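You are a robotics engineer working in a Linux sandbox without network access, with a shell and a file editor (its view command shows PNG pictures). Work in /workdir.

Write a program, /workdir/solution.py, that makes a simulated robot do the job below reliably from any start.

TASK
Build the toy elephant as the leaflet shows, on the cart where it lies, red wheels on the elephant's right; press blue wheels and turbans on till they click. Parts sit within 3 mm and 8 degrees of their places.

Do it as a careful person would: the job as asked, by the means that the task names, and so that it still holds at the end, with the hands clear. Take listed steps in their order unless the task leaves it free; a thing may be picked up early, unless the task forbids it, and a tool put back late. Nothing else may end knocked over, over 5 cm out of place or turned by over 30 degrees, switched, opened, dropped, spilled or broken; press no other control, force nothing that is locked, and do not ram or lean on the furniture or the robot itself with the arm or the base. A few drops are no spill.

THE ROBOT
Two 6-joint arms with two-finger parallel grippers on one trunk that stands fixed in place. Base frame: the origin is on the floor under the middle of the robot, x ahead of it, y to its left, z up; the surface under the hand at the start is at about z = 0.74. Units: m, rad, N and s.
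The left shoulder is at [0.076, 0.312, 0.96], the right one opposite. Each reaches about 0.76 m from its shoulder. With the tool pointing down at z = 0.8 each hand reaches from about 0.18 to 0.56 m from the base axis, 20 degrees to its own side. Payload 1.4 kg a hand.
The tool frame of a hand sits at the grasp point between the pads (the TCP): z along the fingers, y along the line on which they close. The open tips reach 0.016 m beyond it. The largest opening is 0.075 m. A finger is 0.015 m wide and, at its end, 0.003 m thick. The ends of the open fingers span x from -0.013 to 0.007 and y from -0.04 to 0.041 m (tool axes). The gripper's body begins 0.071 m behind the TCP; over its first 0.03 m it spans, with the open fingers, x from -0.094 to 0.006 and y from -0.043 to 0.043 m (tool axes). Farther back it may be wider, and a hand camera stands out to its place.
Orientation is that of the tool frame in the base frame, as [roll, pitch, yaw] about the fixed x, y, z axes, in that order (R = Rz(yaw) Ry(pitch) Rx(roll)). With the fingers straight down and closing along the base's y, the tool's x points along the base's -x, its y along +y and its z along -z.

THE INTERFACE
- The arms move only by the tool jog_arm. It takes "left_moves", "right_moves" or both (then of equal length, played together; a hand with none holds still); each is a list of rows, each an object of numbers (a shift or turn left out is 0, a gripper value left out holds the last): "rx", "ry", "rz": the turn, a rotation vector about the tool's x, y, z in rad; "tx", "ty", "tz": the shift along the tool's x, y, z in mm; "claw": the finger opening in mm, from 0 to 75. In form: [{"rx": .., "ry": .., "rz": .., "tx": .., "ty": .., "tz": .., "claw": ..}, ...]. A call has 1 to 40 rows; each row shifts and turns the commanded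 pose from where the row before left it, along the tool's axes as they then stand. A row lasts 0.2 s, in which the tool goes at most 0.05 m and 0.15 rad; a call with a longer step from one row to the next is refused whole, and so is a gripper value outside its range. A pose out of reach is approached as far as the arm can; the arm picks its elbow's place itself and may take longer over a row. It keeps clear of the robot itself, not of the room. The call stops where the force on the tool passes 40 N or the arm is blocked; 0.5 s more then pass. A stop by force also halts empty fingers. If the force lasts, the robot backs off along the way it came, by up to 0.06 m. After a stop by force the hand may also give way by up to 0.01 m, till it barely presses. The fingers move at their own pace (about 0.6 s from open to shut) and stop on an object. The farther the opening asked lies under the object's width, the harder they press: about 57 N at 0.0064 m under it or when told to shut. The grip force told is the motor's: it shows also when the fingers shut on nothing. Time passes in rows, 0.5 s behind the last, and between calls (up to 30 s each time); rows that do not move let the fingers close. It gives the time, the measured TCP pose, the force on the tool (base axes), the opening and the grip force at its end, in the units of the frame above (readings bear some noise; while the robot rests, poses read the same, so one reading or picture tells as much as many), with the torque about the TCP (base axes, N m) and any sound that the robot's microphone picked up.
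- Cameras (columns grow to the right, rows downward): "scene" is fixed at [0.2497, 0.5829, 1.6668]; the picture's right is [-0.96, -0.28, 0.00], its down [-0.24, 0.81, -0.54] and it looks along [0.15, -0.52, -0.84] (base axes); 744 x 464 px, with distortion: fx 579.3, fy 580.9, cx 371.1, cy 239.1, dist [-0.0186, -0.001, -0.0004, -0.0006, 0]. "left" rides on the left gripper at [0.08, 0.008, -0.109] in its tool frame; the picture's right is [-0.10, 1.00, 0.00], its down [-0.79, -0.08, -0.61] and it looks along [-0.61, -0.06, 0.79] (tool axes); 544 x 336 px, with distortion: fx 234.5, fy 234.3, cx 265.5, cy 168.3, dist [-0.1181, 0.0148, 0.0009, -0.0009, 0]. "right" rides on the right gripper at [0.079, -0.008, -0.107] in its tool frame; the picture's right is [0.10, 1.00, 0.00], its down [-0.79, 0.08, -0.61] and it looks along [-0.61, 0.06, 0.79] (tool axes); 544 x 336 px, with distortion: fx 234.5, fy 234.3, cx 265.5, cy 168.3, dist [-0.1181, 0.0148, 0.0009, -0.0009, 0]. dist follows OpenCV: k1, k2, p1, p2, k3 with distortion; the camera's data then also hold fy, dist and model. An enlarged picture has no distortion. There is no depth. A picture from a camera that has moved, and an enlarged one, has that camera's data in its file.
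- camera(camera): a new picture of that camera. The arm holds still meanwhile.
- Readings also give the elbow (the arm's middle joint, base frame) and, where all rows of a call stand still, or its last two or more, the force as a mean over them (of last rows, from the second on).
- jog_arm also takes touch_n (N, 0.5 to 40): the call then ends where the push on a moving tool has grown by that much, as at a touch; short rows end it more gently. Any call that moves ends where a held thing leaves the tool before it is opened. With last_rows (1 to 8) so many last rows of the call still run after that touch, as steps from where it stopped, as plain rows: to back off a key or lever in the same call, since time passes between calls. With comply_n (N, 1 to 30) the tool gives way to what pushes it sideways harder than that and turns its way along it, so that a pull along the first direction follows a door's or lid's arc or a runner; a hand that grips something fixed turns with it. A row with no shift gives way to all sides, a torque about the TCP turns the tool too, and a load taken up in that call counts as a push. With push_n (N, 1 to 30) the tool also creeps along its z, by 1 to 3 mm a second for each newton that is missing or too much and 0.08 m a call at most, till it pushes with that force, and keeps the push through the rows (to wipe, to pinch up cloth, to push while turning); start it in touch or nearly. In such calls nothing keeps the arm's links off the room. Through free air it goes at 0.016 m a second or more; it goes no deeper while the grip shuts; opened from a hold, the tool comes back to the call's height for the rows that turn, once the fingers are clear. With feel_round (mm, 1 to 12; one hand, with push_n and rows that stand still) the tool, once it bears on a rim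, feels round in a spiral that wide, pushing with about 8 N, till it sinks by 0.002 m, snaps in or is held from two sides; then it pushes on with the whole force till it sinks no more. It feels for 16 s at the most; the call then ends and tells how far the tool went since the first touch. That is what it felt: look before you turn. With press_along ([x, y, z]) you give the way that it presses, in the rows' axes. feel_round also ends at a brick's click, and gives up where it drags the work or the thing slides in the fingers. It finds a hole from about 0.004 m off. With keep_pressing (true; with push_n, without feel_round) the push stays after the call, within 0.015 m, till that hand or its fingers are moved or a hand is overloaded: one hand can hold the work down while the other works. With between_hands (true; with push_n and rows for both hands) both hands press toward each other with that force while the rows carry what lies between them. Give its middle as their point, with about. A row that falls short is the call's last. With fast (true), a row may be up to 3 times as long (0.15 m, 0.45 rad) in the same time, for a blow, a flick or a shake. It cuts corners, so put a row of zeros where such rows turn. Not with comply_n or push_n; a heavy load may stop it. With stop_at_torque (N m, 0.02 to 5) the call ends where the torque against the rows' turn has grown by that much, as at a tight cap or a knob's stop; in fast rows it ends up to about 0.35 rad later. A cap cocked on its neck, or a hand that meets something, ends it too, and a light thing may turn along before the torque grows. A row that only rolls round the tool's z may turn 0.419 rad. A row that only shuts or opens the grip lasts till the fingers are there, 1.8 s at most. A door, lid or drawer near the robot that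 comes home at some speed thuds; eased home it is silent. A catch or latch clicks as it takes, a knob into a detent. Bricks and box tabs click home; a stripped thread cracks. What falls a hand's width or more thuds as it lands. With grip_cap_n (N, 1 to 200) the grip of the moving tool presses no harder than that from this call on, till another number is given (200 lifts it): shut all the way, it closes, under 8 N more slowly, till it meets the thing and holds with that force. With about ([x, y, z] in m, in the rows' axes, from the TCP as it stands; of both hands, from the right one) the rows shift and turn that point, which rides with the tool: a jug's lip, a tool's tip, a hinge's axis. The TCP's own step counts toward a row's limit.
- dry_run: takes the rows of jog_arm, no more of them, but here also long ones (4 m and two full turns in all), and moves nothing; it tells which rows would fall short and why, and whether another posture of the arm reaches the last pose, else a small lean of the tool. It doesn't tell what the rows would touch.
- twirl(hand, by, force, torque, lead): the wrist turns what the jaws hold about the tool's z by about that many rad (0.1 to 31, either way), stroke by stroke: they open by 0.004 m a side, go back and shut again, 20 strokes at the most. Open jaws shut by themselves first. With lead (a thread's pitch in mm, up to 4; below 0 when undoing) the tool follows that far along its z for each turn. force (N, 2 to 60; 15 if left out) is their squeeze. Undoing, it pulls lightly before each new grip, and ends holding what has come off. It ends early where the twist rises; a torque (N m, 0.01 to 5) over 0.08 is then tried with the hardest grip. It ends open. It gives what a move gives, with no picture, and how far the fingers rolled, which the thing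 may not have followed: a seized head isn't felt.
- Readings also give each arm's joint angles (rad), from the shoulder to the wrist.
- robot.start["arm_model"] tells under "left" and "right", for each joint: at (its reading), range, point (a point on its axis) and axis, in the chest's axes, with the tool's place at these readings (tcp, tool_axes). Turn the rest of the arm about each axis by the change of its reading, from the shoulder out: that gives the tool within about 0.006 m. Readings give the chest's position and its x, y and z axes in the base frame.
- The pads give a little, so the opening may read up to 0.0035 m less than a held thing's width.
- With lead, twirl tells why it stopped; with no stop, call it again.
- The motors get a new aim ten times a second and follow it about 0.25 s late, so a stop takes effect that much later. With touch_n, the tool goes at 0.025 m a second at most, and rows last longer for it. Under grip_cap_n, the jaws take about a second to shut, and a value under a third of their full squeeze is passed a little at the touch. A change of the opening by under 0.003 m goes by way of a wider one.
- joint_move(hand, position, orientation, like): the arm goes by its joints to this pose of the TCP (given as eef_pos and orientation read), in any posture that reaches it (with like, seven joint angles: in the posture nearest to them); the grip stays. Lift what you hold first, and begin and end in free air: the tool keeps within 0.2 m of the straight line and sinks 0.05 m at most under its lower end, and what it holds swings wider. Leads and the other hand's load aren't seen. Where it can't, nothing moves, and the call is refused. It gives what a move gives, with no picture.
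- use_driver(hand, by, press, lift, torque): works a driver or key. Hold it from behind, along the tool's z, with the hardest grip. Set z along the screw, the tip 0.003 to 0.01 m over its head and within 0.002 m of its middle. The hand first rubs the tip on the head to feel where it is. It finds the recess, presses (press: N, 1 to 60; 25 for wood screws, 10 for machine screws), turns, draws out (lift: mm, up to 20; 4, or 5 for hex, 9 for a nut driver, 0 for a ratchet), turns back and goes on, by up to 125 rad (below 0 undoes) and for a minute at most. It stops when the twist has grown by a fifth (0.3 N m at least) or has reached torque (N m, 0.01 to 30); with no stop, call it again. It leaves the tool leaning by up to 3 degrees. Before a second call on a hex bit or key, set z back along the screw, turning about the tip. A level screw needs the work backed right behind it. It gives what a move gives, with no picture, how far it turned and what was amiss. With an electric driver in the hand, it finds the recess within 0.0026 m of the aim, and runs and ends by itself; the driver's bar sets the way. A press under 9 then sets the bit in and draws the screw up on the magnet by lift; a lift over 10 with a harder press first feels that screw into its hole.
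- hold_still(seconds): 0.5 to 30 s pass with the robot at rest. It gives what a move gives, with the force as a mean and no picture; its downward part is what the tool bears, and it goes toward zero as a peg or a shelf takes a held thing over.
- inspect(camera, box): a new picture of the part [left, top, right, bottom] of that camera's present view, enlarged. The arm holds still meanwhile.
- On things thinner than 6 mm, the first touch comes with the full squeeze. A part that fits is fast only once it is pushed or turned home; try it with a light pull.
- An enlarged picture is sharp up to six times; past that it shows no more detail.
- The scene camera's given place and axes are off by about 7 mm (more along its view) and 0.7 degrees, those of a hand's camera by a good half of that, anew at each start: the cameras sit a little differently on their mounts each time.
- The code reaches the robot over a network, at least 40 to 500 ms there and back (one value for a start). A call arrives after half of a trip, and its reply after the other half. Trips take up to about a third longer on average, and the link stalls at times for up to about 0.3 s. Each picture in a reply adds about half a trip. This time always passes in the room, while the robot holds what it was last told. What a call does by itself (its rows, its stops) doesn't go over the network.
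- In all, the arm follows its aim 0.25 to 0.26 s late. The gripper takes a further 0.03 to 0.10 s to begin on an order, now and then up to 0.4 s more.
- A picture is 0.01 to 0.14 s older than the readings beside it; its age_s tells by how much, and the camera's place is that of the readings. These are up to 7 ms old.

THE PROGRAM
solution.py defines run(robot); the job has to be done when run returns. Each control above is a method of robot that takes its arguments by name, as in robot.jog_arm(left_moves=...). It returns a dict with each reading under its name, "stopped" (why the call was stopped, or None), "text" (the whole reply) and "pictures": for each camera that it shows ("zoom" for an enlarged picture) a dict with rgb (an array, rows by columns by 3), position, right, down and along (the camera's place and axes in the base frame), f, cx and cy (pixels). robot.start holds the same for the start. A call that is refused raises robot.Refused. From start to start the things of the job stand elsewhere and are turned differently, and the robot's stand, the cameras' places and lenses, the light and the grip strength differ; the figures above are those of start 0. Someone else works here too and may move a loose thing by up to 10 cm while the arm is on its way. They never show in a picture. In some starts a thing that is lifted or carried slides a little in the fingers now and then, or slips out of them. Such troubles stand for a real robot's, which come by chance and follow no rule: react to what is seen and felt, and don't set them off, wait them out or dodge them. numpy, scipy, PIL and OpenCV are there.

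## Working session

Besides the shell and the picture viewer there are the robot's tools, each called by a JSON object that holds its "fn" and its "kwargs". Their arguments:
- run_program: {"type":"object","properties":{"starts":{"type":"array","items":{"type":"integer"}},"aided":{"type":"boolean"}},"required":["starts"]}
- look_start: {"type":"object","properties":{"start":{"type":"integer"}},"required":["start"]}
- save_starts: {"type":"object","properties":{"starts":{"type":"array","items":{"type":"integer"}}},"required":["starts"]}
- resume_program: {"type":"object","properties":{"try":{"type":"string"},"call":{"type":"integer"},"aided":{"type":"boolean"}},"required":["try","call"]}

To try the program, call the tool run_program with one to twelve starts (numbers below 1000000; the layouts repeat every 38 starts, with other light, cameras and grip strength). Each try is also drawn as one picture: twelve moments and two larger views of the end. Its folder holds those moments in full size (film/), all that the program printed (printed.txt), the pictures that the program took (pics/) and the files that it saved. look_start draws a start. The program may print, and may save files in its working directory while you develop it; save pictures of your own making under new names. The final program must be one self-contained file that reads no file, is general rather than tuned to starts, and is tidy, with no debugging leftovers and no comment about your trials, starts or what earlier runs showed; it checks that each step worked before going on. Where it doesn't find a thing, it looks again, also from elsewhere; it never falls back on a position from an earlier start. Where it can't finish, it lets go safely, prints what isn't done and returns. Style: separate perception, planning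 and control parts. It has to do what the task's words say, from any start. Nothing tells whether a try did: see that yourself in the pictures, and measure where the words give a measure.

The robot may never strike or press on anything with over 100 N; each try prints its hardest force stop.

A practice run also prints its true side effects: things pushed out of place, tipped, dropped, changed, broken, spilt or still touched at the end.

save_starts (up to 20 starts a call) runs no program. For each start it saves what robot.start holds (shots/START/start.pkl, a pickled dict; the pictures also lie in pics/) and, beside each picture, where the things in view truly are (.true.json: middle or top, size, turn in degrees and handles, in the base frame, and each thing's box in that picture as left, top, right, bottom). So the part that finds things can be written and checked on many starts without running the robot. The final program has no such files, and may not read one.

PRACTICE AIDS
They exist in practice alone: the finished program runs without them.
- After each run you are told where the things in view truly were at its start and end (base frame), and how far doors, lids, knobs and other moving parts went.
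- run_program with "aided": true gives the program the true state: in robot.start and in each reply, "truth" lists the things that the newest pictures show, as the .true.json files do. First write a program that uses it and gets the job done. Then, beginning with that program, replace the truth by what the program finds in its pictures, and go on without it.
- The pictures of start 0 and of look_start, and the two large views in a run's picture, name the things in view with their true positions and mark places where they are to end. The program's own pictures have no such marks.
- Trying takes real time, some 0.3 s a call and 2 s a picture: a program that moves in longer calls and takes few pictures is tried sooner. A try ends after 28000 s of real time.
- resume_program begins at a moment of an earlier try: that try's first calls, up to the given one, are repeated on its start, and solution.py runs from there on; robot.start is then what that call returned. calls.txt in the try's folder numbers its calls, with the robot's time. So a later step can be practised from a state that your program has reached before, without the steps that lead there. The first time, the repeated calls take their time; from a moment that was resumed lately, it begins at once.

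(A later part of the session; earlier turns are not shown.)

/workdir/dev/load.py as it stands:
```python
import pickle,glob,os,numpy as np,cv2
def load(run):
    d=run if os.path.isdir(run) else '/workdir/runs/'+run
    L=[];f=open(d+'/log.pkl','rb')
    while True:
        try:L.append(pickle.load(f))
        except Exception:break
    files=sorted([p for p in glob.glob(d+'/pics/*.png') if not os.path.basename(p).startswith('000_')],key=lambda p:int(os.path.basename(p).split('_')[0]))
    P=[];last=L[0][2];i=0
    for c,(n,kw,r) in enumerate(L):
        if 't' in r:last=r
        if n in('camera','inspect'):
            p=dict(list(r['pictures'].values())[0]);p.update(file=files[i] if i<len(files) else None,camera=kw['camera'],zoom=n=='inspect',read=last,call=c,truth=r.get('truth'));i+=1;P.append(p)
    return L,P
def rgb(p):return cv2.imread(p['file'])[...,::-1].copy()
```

{"fn": "run_program", "kwargs": {"starts": [195,194,204,207,190,191,192,193,196,197,198,199]}}

```text
start 195: the program ran to its end; ended at 1567 s after 985 calls; force stops 0; side effects: none; picture: runs/032_start195/film.png
truly, at the start (base frame, m): red wheel with axle middle [0.318, 0.23, 0.768], turned -69.0 degrees; red wheel with axle middle [0.398, 0.23, 0.768], turned -69.0 degrees; wooden elephant middle [0.528, 0.266, 0.791], turned -7.0 degrees; elephant ears middle [0.533, -0.157, 0.77], turned -90.0 degrees; red saddle middle [0.235, 0.416, 0.76], turned 54.0 degrees; yellow seat middle [0.33, 0.365, 0.751], turned 4.0 degrees; toy parasol middle [0.577, -0.286, 0.776], turned 70.0 degrees; blue rider middle [0.579, -0.069, 0.764], turned -154.0 degrees; green guard middle [0.363, -0.228, 0.762], turned -144.0 degrees; blue rider middle [0.476, -0.164, 0.764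], turned 13.0 degrees; green guard middle [0.247, -0.307, 0.762], turned 100.0 degrees; blue wheel middle [0.318, -0.12, 0.768], turned 180.0 degrees; blue wheel middle [0.398, -0.12, 0.768], turned 180.0 degrees; orange turban middle [0.506, -0.013, 0.748], turned -134.0 degrees; orange turban middle [0.313, -0.233, 0.748], turned 13.0 degrees; pine toy cart middle [0.433, 0.03, 0.776], turned 180.0 degrees
truly, at the end (base frame, m): red wheel with axle middle [0.513, 0.028, 0.767], turned -1.0 degrees; red wheel with axle middle [0.353, 0.029, 0.767], turned 180.0 degrees; wooden elephant middle [0.411, 0.03, 0.839], turned 179.0 degrees; elephant ears middle [0.383, 0.03, 0.866], turned -91.0 degrees; red saddle middle [0.437, 0.029, 0.862], turned -1.0 degrees; yellow seat middle [0.437, 0.03, 0.893], turned -1.0 degrees; toy parasol middle [0.434, 0.029, 0.944], turned 176.0 degrees; blue rider middle [0.46, 0.03, 0.916], turned -141.0 degrees; green guard middle [0.546, 0.029, 0.805], turned -162.0 degrees; blue rider middle [0.414, 0.03, 0.916], turned -47.0 degrees; green guard middle [0.321, 0.031, 0.805], turned -10.0 degrees; blue wheel middle [0.353, -0.009, 0.767], turned 179.0 degrees; blue wheel middle [0.512, -0.01, 0.767], turned -1.0 degrees; orange turban middle [0.414, 0.03, 0.942], turned -120.0 degrees; orange turban middle [0.46, 0.03, 0.942], turned 88.0 degrees; gilt spire middle [0.273, -0.53, 0.76], turned -90.0 degrees
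[738] ## Setback at the parasol: it doesn't sit in its place
[893] ## Setback at the front guard: the front guard doesn't go home
[985] ## The elephant is built.

start 194: the program ran to its end; ended at 1427 s after 935 calls; force stops 0; side effects: none; picture: runs/032_start194/film.png
truly, at the start (base frame, m): red wheel with axle middle [0.418, 0.33, 0.768], turned -69.0 degrees; red wheel with axle middle [0.498, 0.33, 0.768], turned -69.0 degrees; wooden elephant middle [0.627, 0.306, 0.791], turned -98.0 degrees; elephant ears middle [0.633, -0.057, 0.77], turned -90.0 degrees; red saddle middle [0.706, 0.375, 0.76], turned 94.0 degrees; yellow seat middle [0.473, 0.456, 0.751], turned 163.0 degrees; toy parasol middle [0.478, -0.138, 0.776], turned -104.0 degrees; blue rider middle [0.652, 0.028, 0.764], turned -98.0 degrees; green guard middle [0.341, 0.02, 0.762], turned -161.0 degrees; blue rider middle [0.35, -0.21, 0.764], turned -150.0 degrees; green guard middle [0.524, 0.029, 0.762], turned 73.0 degrees; blue wheel middle [0.418, -0.02, 0.768], turned 180.0 degrees; blue wheel middle [0.498, -0.02, 0.768], turned 180.0 degrees; orange turban middle [0.423, 0.185, 0.748], turned -142.0 degrees; orange turban middle [0.347, 0.106, 0.748], turned 5.0 degrees; pine toy cart middle [0.533, 0.13, 0.776], turned 180.0 degrees
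truly, at the end (base frame, m): red wheel with axle middle [0.452, 0.129, 0.767], turned 0.0 degrees; red wheel with axle middle [0.612, 0.128, 0.767], turned -1.0 degrees; wooden elephant middle [0.511, 0.13, 0.839], turned 180.0 degrees; elephant ears middle [0.483, 0.13, 0.866], turned -90.0 degrees; red saddle middle [0.537, 0.13, 0.862], turned 0.0 degrees; yellow seat middle [0.536, 0.13, 0.893], turned -179.0 degrees; toy parasol middle [0.537, 0.13, 0.943], turned -28.0 degrees; blue rider middle [0.514, 0.13, 0.916], turned 128.0 degrees; green guard middle [0.645, 0.129, 0.805], turned -161.0 degrees; blue rider middle [0.559, 0.131, 0.916], turned -166.0 degrees; green guard middle [0.419, 0.13, 0.805], turned -152.0 degrees; blue wheel middle [0.452, 0.091, 0.767], turned 179.0 degrees; orange turban middle [0.514, 0.13, 0.942], turned -6.0 degrees; orange turban middle [0.559, 0.131, 0.942], turned -24.0 degrees; gilt spire middle [0.373, -0.43, 0.76], turned -90.0 degrees; green altar block middle [0.383, -0.57, 0.753], turned -86.0 degrees
[281] ## Setback at the rear blue wheel: the rear blue wheel has shifted in the hand
[935] ## The elephant is built.

start 204: the program ran to its end; ended at 1483 s after 940 calls; force stops 0; side effects: none; picture: runs/032_start204/film.png
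truly, at the start (base frame, m): red wheel with axle middle [0.418, 0.28, 0.768], turned -69.0 degrees; red wheel with axle middle [0.498, 0.28, 0.768], turned -69.0 degrees; wooden elephant middle [0.633, 0.398, 0.791], turned 147.0 degrees; elephant ears middle [0.633, -0.107, 0.77], turned -90.0 degrees; red saddle middle [0.329, 0.147, 0.76], turned -90.0 degrees; yellow seat middle [0.342, 0.318, 0.751], turned -109.0 degrees; toy parasol middle [0.621, -0.257, 0.775], turned -160.0 degrees; blue rider middle [0.396, 0.173, 0.764], turned -152.0 degrees; green guard middle [0.345, 0.0, 0.762], turned -143.0 degrees; blue rider middle [0.357, -0.138, 0.764], turned 132.0 degrees; green guard middle [0.593, 0.019, 0.762], turned 160.0 degrees; blue wheel middle [0.418, -0.07, 0.768], turned 180.0 degrees; blue wheel middle [0.498, -0.07, 0.768], turned 180.0 degrees; orange turban middle [0.509, -0.149, 0.748], turned -116.0 degrees; orange turban middle [0.367, -0.278, 0.748], turned -50.0 degrees; jar middle [0.463, 0.555, 0.756], turned -90.0 degrees
truly, at the end (base frame, m): red wheel with axle middle [0.452, 0.08, 0.767], turned 179.0 degrees; red wheel with axle middle [0.613, 0.078, 0.767], turned -1.0 degrees; wooden elephant middle [0.511, 0.081, 0.839], turned 179.0 degrees; elephant ears middle [0.482, 0.081, 0.866], turned -92.0 degrees; red saddle middle [0.537, 0.08, 0.862], turned -2.0 degrees; yellow seat middle [0.537, 0.08, 0.893], turned -180.0 degrees; toy parasol middle [0.536, 0.08, 0.943], turned 168.0 degrees; blue rider middle [0.514, 0.08, 0.916], turned -78.0 degrees; green guard middle [0.42, 0.082, 0.805], turned -127.0 degrees; blue rider middle [0.559, 0.08, 0.916], turned -153.0 degrees; green guard middle [0.646, 0.078, 0.805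], turned 115.0 degrees; blue wheel middle [0.452, 0.042, 0.767], turned -1.0 degrees; blue wheel middle [0.612, 0.04, 0.767], turned -1.0 degrees; orange turban middle [0.514, 0.08, 0.942], turned -59.0 degrees; gilt spire middle [0.373, -0.48, 0.76], turned -90.0 degrees; green altar block middle [0.383, -0.62, 0.753], turned -86.0 degrees
[297] ## Setback at the elephant: the elephant isn't where it was
[494] ## Setback at the ears: it doesn't sit in its place
[940] ## The elephant is built.

start 207: the program ran to its end; ended at 1462 s after 843 calls; force stops 0; side effects: none; picture: runs/032_start207/film.png
truly, at the start (base frame, m): red wheel with axle middle [0.418, 0.28, 0.768], turned -69.0 degrees; red wheel with axle middle [0.498, 0.28, 0.768], turned -69.0 degrees; wooden elephant middle [0.656, 0.309, 0.791], turned -92.0 degrees; elephant ears middle [0.633, -0.107, 0.77], turned -90.0 degrees; red saddle middle [0.627, 0.176, 0.76], turned 79.0 degrees; yellow seat middle [0.422, 0.159, 0.751], turned -10.0 degrees; toy parasol middle [0.761, -0.182, 0.776], turned 108.0 degrees; blue rider middle [0.369, -0.019, 0.764], turned 171.0 degrees; green guard middle [0.503, 0.17, 0.762], turned -144.0 degrees; blue rider middle [0.577, -0.096, 0.764], turned 85.0 degrees; green guard middle [0.423, -0.138, 0.762], turned 153.0 degrees; blue wheel middle [0.418, -0.07, 0.768], turned 180.0 degrees; blue wheel middle [0.498, -0.07, 0.768], turned 180.0 degrees; orange turban middle [0.41, -0.234, 0.748], turned 153.0 degrees; orange turban middle [0.423, 0.017, 0.748], turned -108.0 degrees; jar middle [0.463, 0.555, 0.756], turned -90.0 degrees
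truly, at the end (base frame, m): red wheel with axle middle [0.612, 0.078, 0.767], turned 0.0 degrees; red wheel with axle middle [0.452, 0.079, 0.767], turned -180.0 degrees; wooden elephant middle [0.511, 0.08, 0.839], turned 179.0 degrees; elephant ears middle [0.482, 0.08, 0.866], turned -91.0 degrees; red saddle middle [0.536, 0.08, 0.862], turned 179.0 degrees; yellow seat middle [0.536, 0.079, 0.893], turned -1.0 degrees; toy parasol middle [0.536, 0.079, 0.943], turned 55.0 degrees; blue rider middle [0.559, 0.079, 0.916], turned 97.0 degrees; green guard middle [0.418, 0.08, 0.805], turned -42.0 degrees; blue rider middle [0.513, 0.08, 0.916], turned 144.0 degrees; green guard middle [0.645, 0.08, 0.805], turned 154.0 degrees; blue wheel middle [0.452, 0.041, 0.767], turned 179.0 degrees; orange turban middle [0.513, 0.08, 0.942], turned 138.0 degrees; gilt spire middle [0.373, -0.48, 0.76], turned -90.0 degrees; green altar block middle [0.383, -0.62, 0.753], turned -86.0 degrees; green roof tier middle [0.448, -0.519, 0.748], turned -84.0 degrees
[843] ## The elephant is built.

start 190: the program ran to its end; ended at 1207 s after 826 calls; force stops 0; side effects: none; picture: runs/032_start190/film.png
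truly, at the start (base frame, m): red wheel with axle middle [0.318, 0.28, 0.768], turned -69.0 degrees; red wheel with axle middle [0.398, 0.28, 0.768], turned -69.0 degrees; wooden elephant middle [0.558, 0.37, 0.791], turned 152.0 degrees; elephant ears middle [0.533, -0.107, 0.77], turned -90.0 degrees; red saddle middle [0.486, 0.2, 0.76], turned -45.0 degrees; yellow seat middle [0.367, 0.424, 0.751], turned 17.0 degrees; toy parasol middle [0.494, -0.017, 0.776], turned -89.0 degrees; blue rider middle [0.598, -0.087, 0.764], turned 144.0 degrees; green guard middle [0.268, -0.143, 0.762], turned 41.0 degrees; blue rider middle [0.376, 0.009, 0.764], turned -62.0 degrees; green guard middle [0.259, -0.208, 0.762], turned -109.0 degrees; blue wheel middle [0.318, -0.07, 0.768], turned -180.0 degrees; blue wheel middle [0.398, -0.07, 0.768], turned -180.0 degrees; orange turban middle [0.599, -0.033, 0.748], turned 129.0 degrees; orange turban middle [0.309, 0.019, 0.748], turned -41.0 degrees; pine toy cart middle [0.433, 0.08, 0.776], turned -180.0 degrees
truly, at the end (base frame, m): red wheel with axle middle [0.512, 0.079, 0.767], turned 0.0 degrees; red wheel with axle middle [0.352, 0.078, 0.767], turned 0.0 degrees; wooden elephant middle [0.411, 0.08, 0.839], turned -180.0 degrees; elephant ears middle [0.383, 0.079, 0.866], turned -90.0 degrees; red saddle middle [0.437, 0.08, 0.862], turned 0.0 degrees; yellow seat middle [0.437, 0.079, 0.893], turned 0.0 degrees; toy parasol middle [0.437, 0.079, 0.943], turned -28.0 degrees; blue rider middle [0.459, 0.08, 0.916], turned 161.0 degrees; green guard middle [0.545, 0.079, 0.805], turned 57.0 degrees; blue rider middle [0.415, 0.079, 0.916], turned 45.0 degrees; green guard middle [0.32, 0.08, 0.805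], turned -17.0 degrees; blue wheel middle [0.352, 0.04, 0.767], turned 1.0 degrees; blue wheel middle [0.512, 0.041, 0.767], turned -180.0 degrees; orange turban middle [0.459, 0.08, 0.942], turned 145.0 degrees; orange turban middle [0.415, 0.079, 0.942], turned 139.0 degrees; gilt spire middle [0.273, -0.48, 0.76], turned -90.0 degrees
[826] ## The elephant is built.

start 191: the program ran to its end; ended at 1142 s after 822 calls; force stops 0; side effects: none; picture: runs/032_start191/film.png
truly, at the start (base frame, m): red wheel with axle middle [0.368, 0.33, 0.768], turned -69.0 degrees; red wheel with axle middle [0.448, 0.33, 0.768], turned -69.0 degrees; wooden elephant middle [0.589, 0.4, 0.791], turned -37.0 degrees; elephant ears middle [0.583, -0.057, 0.77], turned -90.0 degrees; red saddle middle [0.318, 0.423, 0.76], turned 153.0 degrees; yellow seat middle [0.293, 0.333, 0.751], turned 140.0 degrees; toy parasol middle [0.616, -0.18, 0.776], turned 106.0 degrees; blue rider middle [0.364, 0.012, 0.764], turned -29.0 degrees; green guard middle [0.282, -0.195, 0.762], turned -131.0 degrees; blue rider middle [0.678, 0.088, 0.764], turned -47.0 degrees; green guard middle [0.505, -0.142, 0.762], turned -95.0 degrees; blue wheel middle [0.368, -0.02, 0.768], turned 180.0 degrees; blue wheel middle [0.448, -0.02, 0.768], turned 180.0 degrees; orange turban middle [0.472, -0.092, 0.748], turned 94.0 degrees; orange turban middle [0.459, -0.175, 0.748], turned -64.0 degrees; gilt spire middle [0.323, -0.43, 0.76], turned -90.0 degrees
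truly, at the end (base frame, m): red wheel with axle middle [0.562, 0.128, 0.767], turned 0.0 degrees; red wheel with axle middle [0.402, 0.129, 0.767], turned 0.0 degrees; wooden elephant middle [0.46, 0.13, 0.839], turned 179.0 degrees; elephant ears middle [0.432, 0.131, 0.866], turned -91.0 degrees; red saddle middle [0.485, 0.13, 0.862], turned 178.0 degrees; yellow seat middle [0.485, 0.13, 0.893], turned 178.0 degrees; toy parasol middle [0.485, 0.13, 0.943], turned 167.0 degrees; blue rider middle [0.508, 0.13, 0.916], turned -76.0 degrees; green guard middle [0.595, 0.129, 0.805], turned -113.0 degrees; blue rider middle [0.463, 0.131, 0.916], turned -152.0 degrees; green guard middle [0.369, 0.131, 0.805], turned -54.0 degrees; blue wheel middle [0.402, 0.091, 0.767], turned 180.0 degrees; blue wheel middle [0.562, 0.09, 0.767], turned 0.0 degrees; orange turban middle [0.508, 0.13, 0.942], turned 137.0 degrees; orange turban middle [0.463, 0.131, 0.942], turned 24.0 degrees; pine toy cart middle [0.482, 0.13, 0.776], turned 180.0 degrees
[822] ## The elephant is built.

start 192: the program ran to its end; ended at 1318 s after 780 calls; force stops 0; side effects: none; picture: runs/032_start192/film.png
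truly, at the start (base frame, m): red wheel with axle middle [0.318, 0.28, 0.768], turned -69.0 degrees; red wheel with axle middle [0.398, 0.28, 0.768], turned -69.0 degrees; wooden elephant middle [0.515, 0.194, 0.791], turned 9.0 degrees; elephant ears middle [0.533, -0.107, 0.77], turned -90.0 degrees; red saddle middle [0.516, 0.263, 0.76], turned -164.0 degrees; yellow seat middle [0.477, 0.362, 0.751], turned 8.0 degrees; toy parasol middle [0.301, -0.26, 0.776], turned -78.0 degrees; blue rider middle [0.608, -0.122, 0.764], turned -34.0 degrees; green guard middle [0.702, -0.174, 0.762], turned -12.0 degrees; blue rider middle [0.46, -0.066, 0.764], turned 164.0 degrees; green guard middle [0.455, -0.279, 0.762], turned 107.0 degrees; blue wheel middle [0.318, -0.07, 0.768], turned 180.0 degrees; blue wheel middle [0.398, -0.07, 0.768], turned 180.0 degrees; orange turban middle [0.423, -0.216, 0.748], turned -55.0 degrees; orange turban middle [0.628, -0.225, 0.748], turned 72.0 degrees; pine toy cart middle [0.433, 0.08, 0.776], turned 180.0 degrees
truly, at the end (base frame, m): red wheel with axle middle [0.512, 0.079, 0.767], turned 1.0 degrees; red wheel with axle middle [0.353, 0.078, 0.767], turned -179.0 degrees; wooden elephant middle [0.411, 0.079, 0.839], turned -179.0 degrees; elephant ears middle [0.382, 0.079, 0.866], turned -89.0 degrees; red saddle middle [0.437, 0.079, 0.862], turned -179.0 degrees; yellow seat middle [0.437, 0.079, 0.893], turned 1.0 degrees; toy parasol middle [0.437, 0.079, 0.943], turned -146.0 degrees; blue rider middle [0.46, 0.08, 0.916], turned -3.0 degrees; green guard middle [0.32, 0.079, 0.805], turned 2.0 degrees; blue rider middle [0.414, 0.08, 0.916], turned -135.0 degrees; green guard middle [0.545, 0.081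, 0.805], turned -100.0 degrees; blue wheel middle [0.513, 0.041, 0.767], turned 1.0 degrees; blue wheel middle [0.353, 0.04, 0.767], turned -180.0 degrees; orange turban middle [0.414, 0.08, 0.942], turned -114.0 degrees; orange turban middle [0.46, 0.08, 0.942], turned 145.0 degrees; pine toy cart middle [0.432, 0.08, 0.776], turned -179.0 degrees
[780] ## The elephant is built.

start 193: the program ran to its end; ended at 1389 s after 927 calls; force stops 0; side effects: none; picture: runs/032_start193/film.png
truly, at the start (base frame, m): red wheel with axle middle [0.318, 0.28, 0.768], turned -69.0 degrees; red wheel with axle middle [0.398, 0.28, 0.768], turned -69.0 degrees; wooden elephant middle [0.579, 0.307, 0.791], turned 36.0 degrees; elephant ears middle [0.533, -0.107, 0.77], turned -90.0 degrees; red saddle middle [0.321, 0.153, 0.76], turned 172.0 degrees; yellow seat middle [0.238, 0.128, 0.751], turned -126.0 degrees; toy parasol middle [0.263, -0.341, 0.776], turned 24.0 degrees; blue rider middle [0.339, -0.239, 0.764], turned -98.0 degrees; green guard middle [0.598, -0.015, 0.762], turned -172.0 degrees; blue rider middle [0.261, -0.059, 0.764], turned 69.0 degrees; green guard middle [0.446, -0.234, 0.762], turned 52.0 degrees; blue wheel middle [0.318, -0.07, 0.768], turned 180.0 degrees; blue wheel middle [0.398, -0.07, 0.768], turned 180.0 degrees; orange turban middle [0.275, -0.206, 0.748], turned 147.0 degrees; orange turban middle [0.471, -0.282, 0.748], turned -34.0 degrees; pine toy cart middle [0.433, 0.08, 0.776], turned 180.0 degrees
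truly, at the end (base frame, m): red wheel with axle middle [0.512, 0.078, 0.767], turned 0.0 degrees; red wheel with axle middle [0.352, 0.078, 0.767], turned 1.0 degrees; wooden elephant middle [0.411, 0.079, 0.839], turned -179.0 degrees; elephant ears middle [0.382, 0.079, 0.866], turned -90.0 degrees; red saddle middle [0.436, 0.079, 0.862], turned -179.0 degrees; yellow seat middle [0.436, 0.079, 0.893], turned 0.0 degrees; toy parasol middle [0.436, 0.079, 0.943], turned -16.0 degrees; blue rider middle [0.414, 0.079, 0.916], turned 4.0 degrees; green guard middle [0.319, 0.08, 0.805], turned -139.0 degrees; blue rider middle [0.459, 0.079, 0.916], turned 114.0 degrees; green guard middle [0.545, 0.08, 0.805], turned 139.0 degrees; blue wheel middle [0.352, 0.04, 0.767], turned 179.0 degrees; blue wheel middle [0.512, 0.04, 0.767], turned 0.0 degrees; orange turban middle [0.459, 0.079, 0.942], turned -139.0 degrees; orange turban middle [0.414, 0.079, 0.942], turned 11.0 degrees; pine toy cart middle [0.432, 0.08, 0.776], turned 180.0 degrees
[748] ## Setback at the parasol: it doesn't sit in its place
[927] ## The elephant is built.

start 196: the program ran to its end; ended at 1149 s after 824 calls; force stops 0; side effects: none; picture: runs/032_start196/film.png
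truly, at the start (base frame, m): red wheel with axle middle [0.318, 0.28, 0.768], turned -69.0 degrees; red wheel with axle middle [0.398, 0.28, 0.768], turned -69.0 degrees; wooden elephant middle [0.535, 0.392, 0.791], turned -144.0 degrees; elephant ears middle [0.533, -0.107, 0.77], turned -90.0 degrees; red saddle middle [0.494, 0.25, 0.76], turned -99.0 degrees; yellow seat middle [0.599, 0.24, 0.751], turned 151.0 degrees; toy parasol middle [0.483, -0.233, 0.776], turned -96.0 degrees; blue rider middle [0.342, -0.176, 0.764], turned -49.0 degrees; green guard middle [0.473, -0.141, 0.762], turned 59.0 degrees; blue rider middle [0.636, 0.103, 0.764], turned 159.0 degrees; green guard middle [0.378, -0.277, 0.762], turned 124.0 degrees; blue wheel middle [0.318, -0.07, 0.768], turned 180.0 degrees; blue wheel middle [0.398, -0.07, 0.768], turned 180.0 degrees; orange turban middle [0.614, -0.117, 0.748], turned 115.0 degrees; orange turban middle [0.468, -0.064, 0.748], turned 170.0 degrees; gilt spire middle [0.273, -0.48, 0.76], turned -90.0 degrees
truly, at the end (base frame, m): red wheel with axle middle [0.352, 0.078, 0.767], turned -179.0 degrees; red wheel with axle middle [0.512, 0.079, 0.767], turned 0.0 degrees; wooden elephant middle [0.411, 0.08, 0.839], turned -180.0 degrees; elephant ears middle [0.382, 0.08, 0.866], turned -90.0 degrees; red saddle middle [0.436, 0.08, 0.862], turned 0.0 degrees; yellow seat middle [0.436, 0.08, 0.893], turned -180.0 degrees; toy parasol middle [0.435, 0.08, 0.943], turned -56.0 degrees; blue rider middle [0.414, 0.079, 0.916], turned -5.0 degrees; green guard middle [0.546, 0.08, 0.805], turned 29.0 degrees; blue rider middle [0.458, 0.08, 0.916], turned 143.0 degrees; green guard middle [0.319, 0.08, 0.805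], turned 147.0 degrees; blue wheel middle [0.353, 0.04, 0.767], turned -180.0 degrees; blue wheel middle [0.512, 0.041, 0.767], turned -180.0 degrees; orange turban middle [0.458, 0.08, 0.942], turned 130.0 degrees; orange turban middle [0.414, 0.079, 0.942], turned -147.0 degrees; gilt spire middle [0.273, -0.48, 0.76], turned -90.0 degrees
[657] ## Setback at the parasol: it doesn't sit in its place
[824] ## The elephant is built.

start 197: the program ran to its end; ended at 1320 s after 805 calls; force stops 0; side effects: none; picture: runs/032_start197/film.png
truly, at the start (base frame, m): red wheel with axle middle [0.368, 0.18, 0.768], turned -69.0 degrees; red wheel with axle middle [0.448, 0.18, 0.768], turned -69.0 degrees; wooden elephant middle [0.663, 0.221, 0.791], turned 6.0 degrees; elephant ears middle [0.583, -0.207, 0.77], turned -90.0 degrees; red saddle middle [0.342, 0.068, 0.76], turned -123.0 degrees; yellow seat middle [0.321, 0.287, 0.751], turned 16.0 degrees; toy parasol middle [0.342, -0.312, 0.776], turned 20.0 degrees; blue rider middle [0.29, -0.078, 0.764], turned -37.0 degrees; green guard middle [0.537, -0.153, 0.762], turned 175.0 degrees; blue rider middle [0.506, -0.275, 0.764], turned -139.0 degrees; green guard middle [0.533, -0.215, 0.762], turned 159.0 degrees; blue wheel middle [0.368, -0.17, 0.768], turned 180.0 degrees; blue wheel middle [0.448, -0.17, 0.768], turned 180.0 degrees; orange turban middle [0.56, -0.09, 0.748], turned 121.0 degrees; orange turban middle [0.342, -0.388, 0.748], turned 2.0 degrees; pine toy cart middle [0.483, -0.02, 0.776], turned 180.0 degrees
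truly, at the end (base frame, m): red wheel with axle middle [0.563, -0.022, 0.767], turned 0.0 degrees; red wheel with axle middle [0.403, -0.022, 0.767], turned 0.0 degrees; wooden elephant middle [0.461, -0.021, 0.839], turned -180.0 degrees; elephant ears middle [0.432, -0.02, 0.866], turned -89.0 degrees; red saddle middle [0.486, -0.021, 0.862], turned -180.0 degrees; yellow seat middle [0.487, -0.02, 0.893], turned 0.0 degrees; toy parasol middle [0.488, -0.02, 0.943], turned 180.0 degrees; blue rider middle [0.465, -0.02, 0.916], turned 41.0 degrees; green guard middle [0.596, -0.02, 0.805], turned -153.0 degrees; blue rider middle [0.51, -0.02, 0.916], turned -109.0 degrees; green guard middle [0.37, -0.021, 0.805], turned -170.0 degrees; blue wheel middle [0.563, -0.06, 0.767], turned 0.0 degrees; blue wheel middle [0.403, -0.06, 0.767], turned 179.0 degrees; orange turban middle [0.51, -0.02, 0.942], turned 106.0 degrees; orange turban middle [0.465, -0.02, 0.942], turned 92.0 degrees; pine toy cart middle [0.483, -0.021, 0.776], turned 180.0 degrees
[805] ## The elephant is built.

start 198: the program ran to its end; ended at 1225 s after 748 calls; force stops 0; side effects: none; picture: runs/032_start198/film.png
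truly, at the start (base frame, m): red wheel with axle middle [0.268, 0.33, 0.768], turned -69.0 degrees; red wheel with axle middle [0.348, 0.33, 0.768], turned -69.0 degrees; wooden elephant middle [0.537, 0.394, 0.791], turned -79.0 degrees; elephant ears middle [0.483, -0.057, 0.77], turned -90.0 degrees; red saddle middle [0.372, 0.451, 0.76], turned 53.0 degrees; yellow seat middle [0.494, 0.218, 0.751], turned 178.0 degrees; toy parasol middle [0.326, 0.032, 0.776], turned 65.0 degrees; blue rider middle [0.198, 0.055, 0.764], turned 149.0 degrees; green guard middle [0.185, 0.171, 0.762], turned 124.0 degrees; blue rider middle [0.404, -0.222, 0.764], turned 168.0 degrees; green guard middle [0.297, -0.121, 0.762], turned 29.0 degrees; blue wheel middle [0.268, -0.02, 0.768], turned -180.0 degrees; blue wheel middle [0.348, -0.02, 0.768], turned -180.0 degrees; orange turban middle [0.556, -0.065, 0.748], turned 50.0 degrees; orange turban middle [0.274, -0.197, 0.748], turned 35.0 degrees; pine toy cart middle [0.383, 0.13, 0.776], turned -180.0 degrees
truly, at the end (base frame, m): red wheel with axle middle [0.464, 0.129, 0.767], turned 0.0 degrees; red wheel with axle middle [0.304, 0.129, 0.767], turned 0.0 degrees; wooden elephant middle [0.362, 0.129, 0.839], turned -180.0 degrees; elephant ears middle [0.334, 0.129, 0.866], turned -90.0 degrees; red saddle middle [0.388, 0.13, 0.862], turned -1.0 degrees; yellow seat middle [0.388, 0.129, 0.893], turned 3.0 degrees; toy parasol middle [0.388, 0.129, 0.943], turned 153.0 degrees; blue rider middle [0.366, 0.128, 0.916], turned -71.0 degrees; green guard middle [0.27, 0.129, 0.805], turned -27.0 degrees; blue rider middle [0.41, 0.13, 0.916], turned -162.0 degrees; green guard middle [0.496, 0.13, 0.805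], turned 60.0 degrees; blue wheel middle [0.304, 0.091, 0.767], turned 180.0 degrees; orange turban middle [0.41, 0.131, 0.942], turned 142.0 degrees; orange turban middle [0.366, 0.128, 0.942], turned 142.0 degrees; gilt spire middle [0.223, -0.43, 0.76], turned -90.0 degrees; green altar block middle [0.233, -0.57, 0.753], turned -86.0 degrees
[748] ## The elephant is built.

start 199: the program ran to its end; ended at 1563 s after 959 calls; force stops 0; side effects: none; picture: runs/032_start199/film.png
truly, at the start (base frame, m): red wheel with axle middle [0.268, 0.28, 0.768], turned -69.0 degrees; red wheel with axle middle [0.348, 0.28, 0.768], turned -69.0 degrees; wooden elephant middle [0.511, 0.308, 0.791], turned -120.0 degrees; elephant ears middle [0.483, -0.107, 0.77], turned -90.0 degrees; red saddle middle [0.514, 0.158, 0.76], turned 89.0 degrees; yellow seat middle [0.19, 0.35, 0.751], turned 85.0 degrees; toy parasol middle [0.492, -0.272, 0.776], turned 44.0 degrees; blue rider middle [0.411, -0.067, 0.764], turned -173.0 degrees; green guard middle [0.283, 0.017, 0.762], turned -33.0 degrees; blue rider middle [0.539, 0.016, 0.764], turned -72.0 degrees; green guard middle [0.411, -0.279, 0.762], turned -161.0 degrees; blue wheel middle [0.268, -0.07, 0.768], turned 180.0 degrees; blue wheel middle [0.348, -0.07, 0.768], turned 180.0 degrees; orange turban middle [0.396, 0.202, 0.748], turned -102.0 degrees; orange turban middle [0.295, -0.231, 0.748], turned -13.0 degrees; pine toy cart middle [0.383, 0.08, 0.776], turned 180.0 degrees
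truly, at the end (base frame, m): red wheel with axle middle [0.462, 0.078, 0.767], turned 0.0 degrees; red wheel with axle middle [0.302, 0.079, 0.767], turned 0.0 degrees; wooden elephant middle [0.283, -0.143, 0.754], turned -2.0 degrees; elephant ears middle [0.324, 0.176, 0.766], turned 102.0 degrees; red saddle middle [0.379, 0.187, 0.76], turned -168.0 degrees; yellow seat middle [0.39, 0.249, 0.758], turned -90.0 degrees; toy parasol middle [0.492, -0.272, 0.776], turned 44.0 degrees; blue rider middle [0.284, -0.012, 0.764], turned 143.0 degrees; green guard middle [0.38, 0.408, 0.762], turned -48.0 degrees; blue rider middle [0.539, 0.016, 0.764], turned -72.0 degrees; green guard middle [0.411, -0.279, 0.762], turned -161.0 degrees; blue wheel middle [0.462, 0.04, 0.767], turned 3.0 degrees; blue wheel middle [0.302, 0.041, 0.767], turned 179.0 degrees; orange turban middle [0.417, 0.22, 0.748], turned -104.0 degrees; orange turban middle [0.361, -0.234, 0.748], turned -5.0 degrees; gilt spire middle [0.223, -0.48, 0.76], turned -90.0 degrees
[870] ## Setback at the elephant: the hand doesn't get to its pose
[886] ## Setback at the elephant: the hand doesn't get to its pose
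[908] ## Setback at the elephant: the hand doesn't get to its pose
[931] ## Setback at the elephant: the hand doesn't get to its pose
[954] ## Setback at the elephant: the hand doesn't get to its pose
[959] ## Stopped, since the hand doesn't get to its pose. Not done: elephant, ears, saddle, seat, rear rider, front rider, rear turban, front turban, parasol, rear guard, front guard.
```

View /workdir/runs/032_start199/film.png

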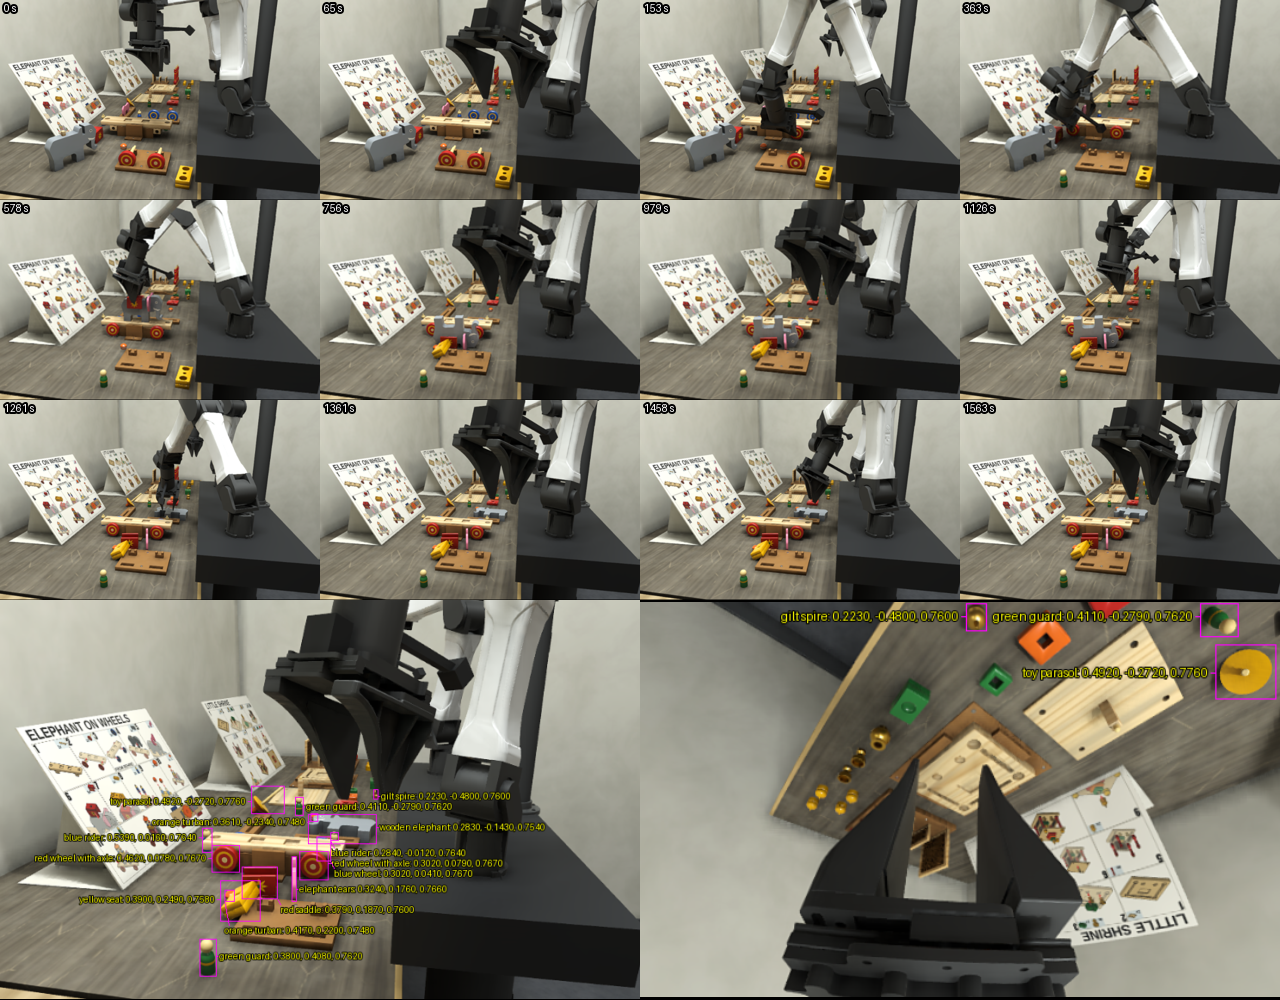

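```bash
cd /workdir; cat tmp/a.txt | tail -12; grep -n "##" runs/032_start199/printed.txt | head -40; cat dev/tr.sh; ls runs/032_start199
```

```text
1 [483. 130.] 63s rid:l8.2(50,50)>[6s] par:r7.4(28,21)>
2 [433.  80.] 44s clear-ele:l0.0(10,10)>
3 [433.  80.] 54s clear-sad:l0.3(10,10)> ele:l3.3(20,20)> par:r7.2(-1,-1)>
6 [433.  80.] 51s par:r6.5(1,1)>
7 [483. -20.] 64s clear-tur:r2.2(25,25)> ele:l7.0(40,40)>
8 [383. 130.] 84s clear-sea:l0.5(0,0)> clear-par:r0.0(-1,-1)>
9 [383.  80.] 71s clear-gua:l0.0(0,0)>
10 [383. 180.] 198s clear-ele:l0.0(0,0)> clear-ele:l0.0(-0,0)>[56s] gua:r5.3(20,20)>[14s]
11 [433.  80.] 145s clear-rid:l0.0(0,0)> clear-gua:r0.2(20,20)>[18s]
12 [433.  30.] 152s clear-sad:l0.1(-10,-10)>[13s] clear-par:r0.0(-9,-9)>[16s]
13 [483.  80.] 149s clear-ele:l0.4(20,20)>[10s]
15 [433. 180.] 106s clear-ele:l0.3(20,20)>[5s] clear-rid:l0.0(0,0)>
1:[870] ## Setback at the elephant: the hand doesn't get to its pose
2:[886] ## Setback at the elephant: the hand doesn't get to its pose
3:[908] ## Setback at the elephant: the hand doesn't get to its pose
4:[931] ## Setback at the elephant: the hand doesn't get to its pose
5:[954] ## Setback at the elephant: the hand doesn't get to its pose
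6:[959] ## Stopped, since the hand doesn't get to its pose. Not done: elephant, ears, saddle, seat, rear rider, front rider, rear turban, front turban, parasol, rear guard, front guard.
#!/bin/bash
# tr.sh RUN from to [width]
awk -v a=$2 -v b=$3 '/^\[/{n=substr($1,2)+0; if(n>=a&&n<=b)print}' /workdir/runs/$1/trace.txt | sed -E "s/ +/ /g; s/\[ /[/g" | cut -c1-${4:-200}
calls.txt
film
film.png
log.pkl
pics
printed.txt
snap
solution.py
trace.txt
v0004_obs.jpg
v0021_obs.jpg
v0024_obs.jpg
v0029_obs.jpg
v0035_obs.jpg
v0042_obs.jpg
v0049_guard.jpg
v0054_axle.jpg
v0060_axle.jpg
v0064_axle.jpg
v0068_axle.jpg
v0073_axle.jpg
v0092_axle.jpg
v0098_axle.jpg
v0104_axle.jpg
v0109_axle.jpg
v0113_axle.jpg
v0118_axle.jpg
v0122_axle.jpg
v0139_axle.jpg
v0145_axle.jpg
v0150_guard.jpg
v0157_guard.jpg
v0163_guard.jpg
v0166_guard.jpg
v0173_guard.jpg
v0179_wheel.jpg
v0184_wheel.jpg
v0188_wheel.jpg
v0192_wheel.jpg
v0197_axle.jpg
v0205_wheel.jpg
v0217_axle.jpg
v0222_wheel.jpg
v0229_wheel.jpg
v0236_wheel.jpg
v0241_wheel.jpg
v0245_axle.jpg
v0252_wheel.jpg
v0266_axle.jpg
v0268_turban.jpg
v0274_elephant.jpg
v0282_elephant.jpg
v0287_elephant.jpg
v0291_elephant.jpg
v0295_elephant.jpg
v0301_elephant.jpg
v0315_elephant.jpg
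v0317_turban.jpg
v0322_ears.jpg
v0331_ears.jpg
v0335_ears.jpg
v0339_ears.jpg
v0343_ears.jpg
v0349_ears.jpg
v0363_ears.jpg
v0365_turban.jpg
v0371_saddle.jpg
v0378_saddle.jpg
v0382_saddle.jpg
v0386_saddle.jpg
v0390_saddle.jpg
v0395_saddle.jpg
v0406_saddle.jpg
v0408_turban.jpg
v0414_seat.jpg
v0418_seat.jpg
v0422_seat.jpg
v0426_seat.jpg
v0429_seat.jpg
v0435_seat.jpg
v0445_seat.jpg
v0453_rider.jpg
v0457_rider.jpg
v0460_rider.jpg
v0463_rider.jpg
v0467_rider.jpg
v0472_rider.jpg
v0477_rider.jpg
v0481_rider.jpg
v0489_rider.jpg
v0492_axle.jpg
v0495_axle.jpg
v0500_axle.jpg
v0502_axle.jpg
v0504_elephant.jpg
v0509_elephant.jpg
v0514_elephant.jpg
v0519_elephant.jpg
v0524_elephant.jpg
v0527_turban.jpg
v0528_turban.jpg
v0530_ears.jpg
v0534_ears.jpg
v0550_obs.jpg
v0568_obs.jpg
v0586_turban.jpg
v0591_turban.jpg
v0594_obs.jpg
v0607_obs.jpg
v0626_obs.jpg
v0645_obs.jpg
v0662_obs.jpg
v0671_obs.jpg
v0760_elephant.jpg
v0763_elephant.jpg
v0766_elephant.jpg
v0771_elephant.jpg
v0781_elephant.jpg
v0783_ears.jpg
v0791_turban.jpg
v0796_elephant.jpg
v0804_axle.jpg
v0805_axle.jpg
v0811_elephant.jpg
v0816_axle.jpg
v0820_axle.jpg
v0822_axle.jpg
v0828_elephant.jpg
v0838_axle.jpg
v0839_axle.jpg
v0845_elephant.jpg
v0854_axle.jpg
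v0858_axle.jpg
v0860_axle.jpg
v0866_elephant.jpg
v0876_axle.jpg
v0877_axle.jpg
v0883_elephant.jpg
v0891_axle.jpg
v0895_axle.jpg
v0897_axle.jpg
v0903_elephant.jpg
v0914_axle.jpg
v0918_axle.jpg
v0920_axle.jpg
v0926_elephant.jpg
v0937_axle.jpg
v0941_axle.jpg
v0943_axle.jpg
v0949_elephant.jpg
```

```bash
cd /workdir && grep -n "##" runs/032_start199/trace.txt | head -20; dev/tr.sh 032_start199 430 512 230
```

```text
237:[472] ## Setback at the rear rider: the seat isn't where it was
386:[798] ## Setback at the elephant: the hand doesn't get to its pose
396:[811] ## Setback at the elephant: the elephant isn't where it was
408:[832] ## Setback at the elephant: the hand doesn't get to its pose
418:[849] ## Setback at the elephant: the hand doesn't get to its pose
430:[870] ## Setback at the elephant: the hand doesn't get to its pose
440:[886] ## Setback at the elephant: the hand doesn't get to its pose
452:[908] ## Setback at the elephant: the hand doesn't get to its pose
464:[931] ## Setback at the elephant: the hand doesn't get to its pose
476:[954] ## Setback at the elephant: the hand doesn't get to its pose
477:[959] ## Stopped, since the hand doesn't get to its pose. Not done: elephant, ears, saddle, seat, rear rider, front rider, rear turban, front turban, parasol, rear guard, front guard.
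[430] settle -> None 17.5 d=17.0 lat[-0.2 -0.9 0. ] F[2.2 -0.1 -1.2]
[433] settle -> None 12.5 d=11.3 lat[-0.4 -0.2 0. ] F[0.6 -0.6 0.6]
[435] follow -> seat True l0.66x124 r0.72x160 / l0.69x125 r0.71x160 err sd[0.12, 0.17, 0.16] inhand[-6.2 0. 23.9][0.495, 0.002, -0.869] w69.3
[437] settle -> None 11.0 d=10.9 lat[-0.1 0.7 -0. ] F[4.2 -0.7 -0.3]
[439] feed -> True 0.0 d=-0.0 lat[-0.2 0.1 -0. ] F[-0.5 -0.5 1. ]
[439] settle -> None -0.0 d=-0.0 lat[-0.2 0.1 -0. ] F[-0.5 -0.5 1. ]
[445] follow -> seat True l0.74x127 r0.85x160 s0.68x152 / l0.76x123 r0.86x160 s0.65x150 err sd[0.1, 0.15, 0.1]
[445] inspect -> seat 0.07 [-0.2 0. 0. ] [0.3 0.1 0.1]
[445] ADVANCE rear rider t=635 real=1046 cpu=117
[446] next_carry rear rider None .
[446] next_carry -> <rider 1.9 to rear rider>
[446] take rider <left c0.1 z[0.3, -0.17, -0.94] x[-0.8 0.5 -0.3] at[404.7 -69.4 770.2] o36>
[447] route -> left [0. 0. 12.] [-0. -0. -0.]
[453] follow -> rider True l0.88x116 s0.91x26 l0.82x93 / l0.86x117 s0.84x29 l0.80x93 / l0.86x117 s0.86x29 l0.78x94 err sd[0.12, 0.13, 0.04]
[457] follow -> rider True l0.86x128 / l0.86x129 err sd[0.25, 0.22, 0.05]
[460] follow -> rider True l0.73x105 / l0.73x108 err sd[0.34, 0.25, 0.42] inhand[6.1 0.1 29.9][-0.335, -0.003, -0.942] w16.2
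[460] bring <rider 1.9 to rear rider>
[463] follow -> rider True l0.65x106 s0.59x95 / l0.64x104 s0.74x100 err sd[0.15, 0.33, 0.18] inhand[7.5 0.3 26.5][-0.304, -0.0, -0.953] w16.2
[463] insert <left c1.1 z[-0.01, -0.33, -0.94] x[0. 0.9 -0.3] at[407.9 79.8 922.7] o36> rear rider
[464] view -> right True [-141.3 -119.6 118.6]
[467] follow -> rider True l0.73x104 s0.83x94 r0.83x48 / l0.71x104 s0.74x97 r0.80x45 / l0.73x102 s0.83x97 r0.77x51 err sd[0.14, 0.23, 0.13] inhand[6.1 -0. 30.2][-0.337, 0.003, -0.941] w16.2
[467] settle -> None 21.0 d=20.0 lat[-1.1 0.8 0. ] F[-1.5 0.4 -1. ]
[469] settle -> None 16.0 d=16.4 lat[0.6 -0.2 -0. ] F[0.8 -0.4 -0.2]
[472] follow -> rider True l0.72x105 r0.74x49 s0.80x93 / l0.72x107 r0.72x48 s0.79x94 err sd[0.12, 0.18, 0.11] inhand[6.2 -0.1 30. ][-0.337, 0.003, -0.942] w16.2
[472] ## Setback at the rear rider: the seat isn't where it was
[474] put_back left
[477] follow -> rider True l0.72x103 r0.82x50 s0.78x96 / l0.72x103 r0.78x49 s0.83x95 / l0.72x106 r0.80x49 s0.81x97 err sd[0.13, 0.22, 0.12] inhand[6.2 -0.1 30.1][-0.336, 0.003, -0.942] w16.2
[477] bring <rider 0.1 to [281.3 -15.2 740. ]>
[481] follow -> rider True l0.78x107 s0.71x78 / l0.78x103 s0.70x79 err sd[0.13, 0.26, 0.18] inhand[6.1 -0.1 30.1][-0.334, 0.002, -0.942] w16.2
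[481] set_down <left c0.1 z[0.09, -0.32, -0.94] x[-0.2 0.9 -0.3] at[280.2 -11.1 770.4] o36> .
[489] follow -> rider True l0.88x116 s0.81x41 / l0.89x116 s0.81x40 err sd[0.14, 0.22, 0.07]
[489] route -> left [-12.7 0. 12.7] [-0. -0. -0.]
[492] follow -> axle False s0.30x160 / s0.28x160 err sd[0.6, 1.0, 0.6]
[493] view -> left True [-164.5 -61.1 177. ]
[495] follow -> axle False s0.31x160 l0.57x16 / s0.30x160 l0.53x19 err sd[0.6, 1.0, 0.6]
[497] view -> right True [-164.8 59.7 177.4]
[500] follow -> axle True r0.35x74 s0.30x160 r0.63x52 / r0.36x73 s0.27x160 r0.58x51 / s0.29x160 r0.38x75 r0.57x46 err sd[0.35, 0.17, 0.36]
[500] inspect -> front axle 0.24 [-0.2 -0.5 -0.4] [0.2 -0. -0.2]
[502] follow -> axle True r0.75x64 s0.62x160 / r0.81x115 s0.62x160 err sd[0.15, 0.15, 0.14]
[502] inspect -> rear axle 0.13 [0.1 -0.3 -0.1] [-0.3 -0. -0.5]
[504] follow -> elephant False r0.01x55 s0.04x160 / r0.09x76 s0.06x160 / s0.05x160 r0.10x57 err sd[0.7, 0.7, 0.7]
[506] view -> left True [-187.5 -68.5 202.7]
[509] follow -> elephant False l0.06x73 s0.03x160 l0.06x52 / l0.06x75 s0.04x160 l0.04x53 / s0.04x160 l0.06x75 l0.04x53 / l0.17x79 l0.12x95 s0.06x160 err sd[0.7, 0.7, 0.7]
[511] view -> right True [-200.2 -0.4 202.3]
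```

```bash
cd /workdir && python dev/sh.py 032_start199 472 477 481 489; cat dev/sh.py | head -30
```

```text
import sys,glob,cv2,numpy as np
run=glob.glob('/workdir/runs/'+sys.argv[1])[0];rows=[];W=1850;tiles=[]
for a in sys.argv[2:]:
    for f in sorted(glob.glob(f'{run}/v{int(a):04d}_*.jpg')):
        im=cv2.imread(f);cv2.putText(im,f.split('/')[-1],(3,14),0,.5,(0,255,255),1);tiles.append(im[:,:W])
row=[]
for t in tiles+[None]:
    if t is None or sum(x.shape[1] for x in row)+t.shape[1]>W:
        r=np.hstack(row);rows.append(r);row=[]
    row.append(t)
w=max(r.shape[1] for r in rows)
cv2.imwrite('/workdir/tmp/v.png',np.vstack([np.pad(r,((0,0),(0,w-r.shape[1]),(0,0))) for r in rows]))
```

```bash
cd /workdir && python dev/sh.py 032_start199 445 453 457 460 463; sed -n 440,470p runs/032_start199/calls.txt | cut -c1-250; cat dev/calls.py; ls runs/032_start199/pics | wc -l; ls runs/032_start199/pics | sed -n 1,5p
```

```text
440 631.6 s jog_arm
441 632.8 s jog_arm
442 634.8 s jog_arm
443 634.9 s inspect
444 635.1 s inspect
445 635.2 s inspect
446 636.8 s camera
447 647.5 s jog_arm
448 649.7 s jog_arm
449 656.5 s jog_arm
450 657.7 s jog_arm
451 657.8 s inspect
452 658.0 s inspect
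453 658.1 s camera
454 661.0 s jog_arm
455 662.8 s jog_arm
456 663.6 s jog_arm
457 663.7 s inspect
458 665.7 s jog_arm
459 668.3 s jog_arm
460 668.4 s inspect
461 674.7 s jog_arm
462 674.8 s inspect
463 675.0 s inspect
464 681.5 s jog_arm
465 681.6 s inspect
466 681.8 s inspect
467 681.9 s inspect
468 683.9 s jog_arm
469 684.7 s jog_arm
470 684.8 s inspect
from load import *
import sys
np.set_printoptions(precision=1,suppress=True,linewidth=200)
L,P=load(sys.argv[1]);h=sys.argv[2]
for c in range(int(sys.argv[3]),int(sys.argv[4])+1):
    n,kw,r=L[c]
    if n=='jog_arm' and h+'_moves' in kw:
        rows=kw[h+'_moves']
        print(c,len(rows),np.array([sum(x.get(k,0) for x in rows) for k in('tx','ty','tz')]),np.array(r[h+'_eef_pos'])*1e3,np.degrees(r[h+'_joint angles'] if h+'_joint angles' in r else r[h+'_joints'])[[0,1,3,4,5,6]],r[h+'_contact_force'],r[h+'_gripper_width'],[ (t['centre'],t.get('yaw'),t.get('tilt')) for t in r.get('truth') or [] if len(sys.argv)>5 and sys.argv[5] in t['name']])
1068
000_left.json
000_left.png
000_right.json
000_right.png
000_scene.json
```

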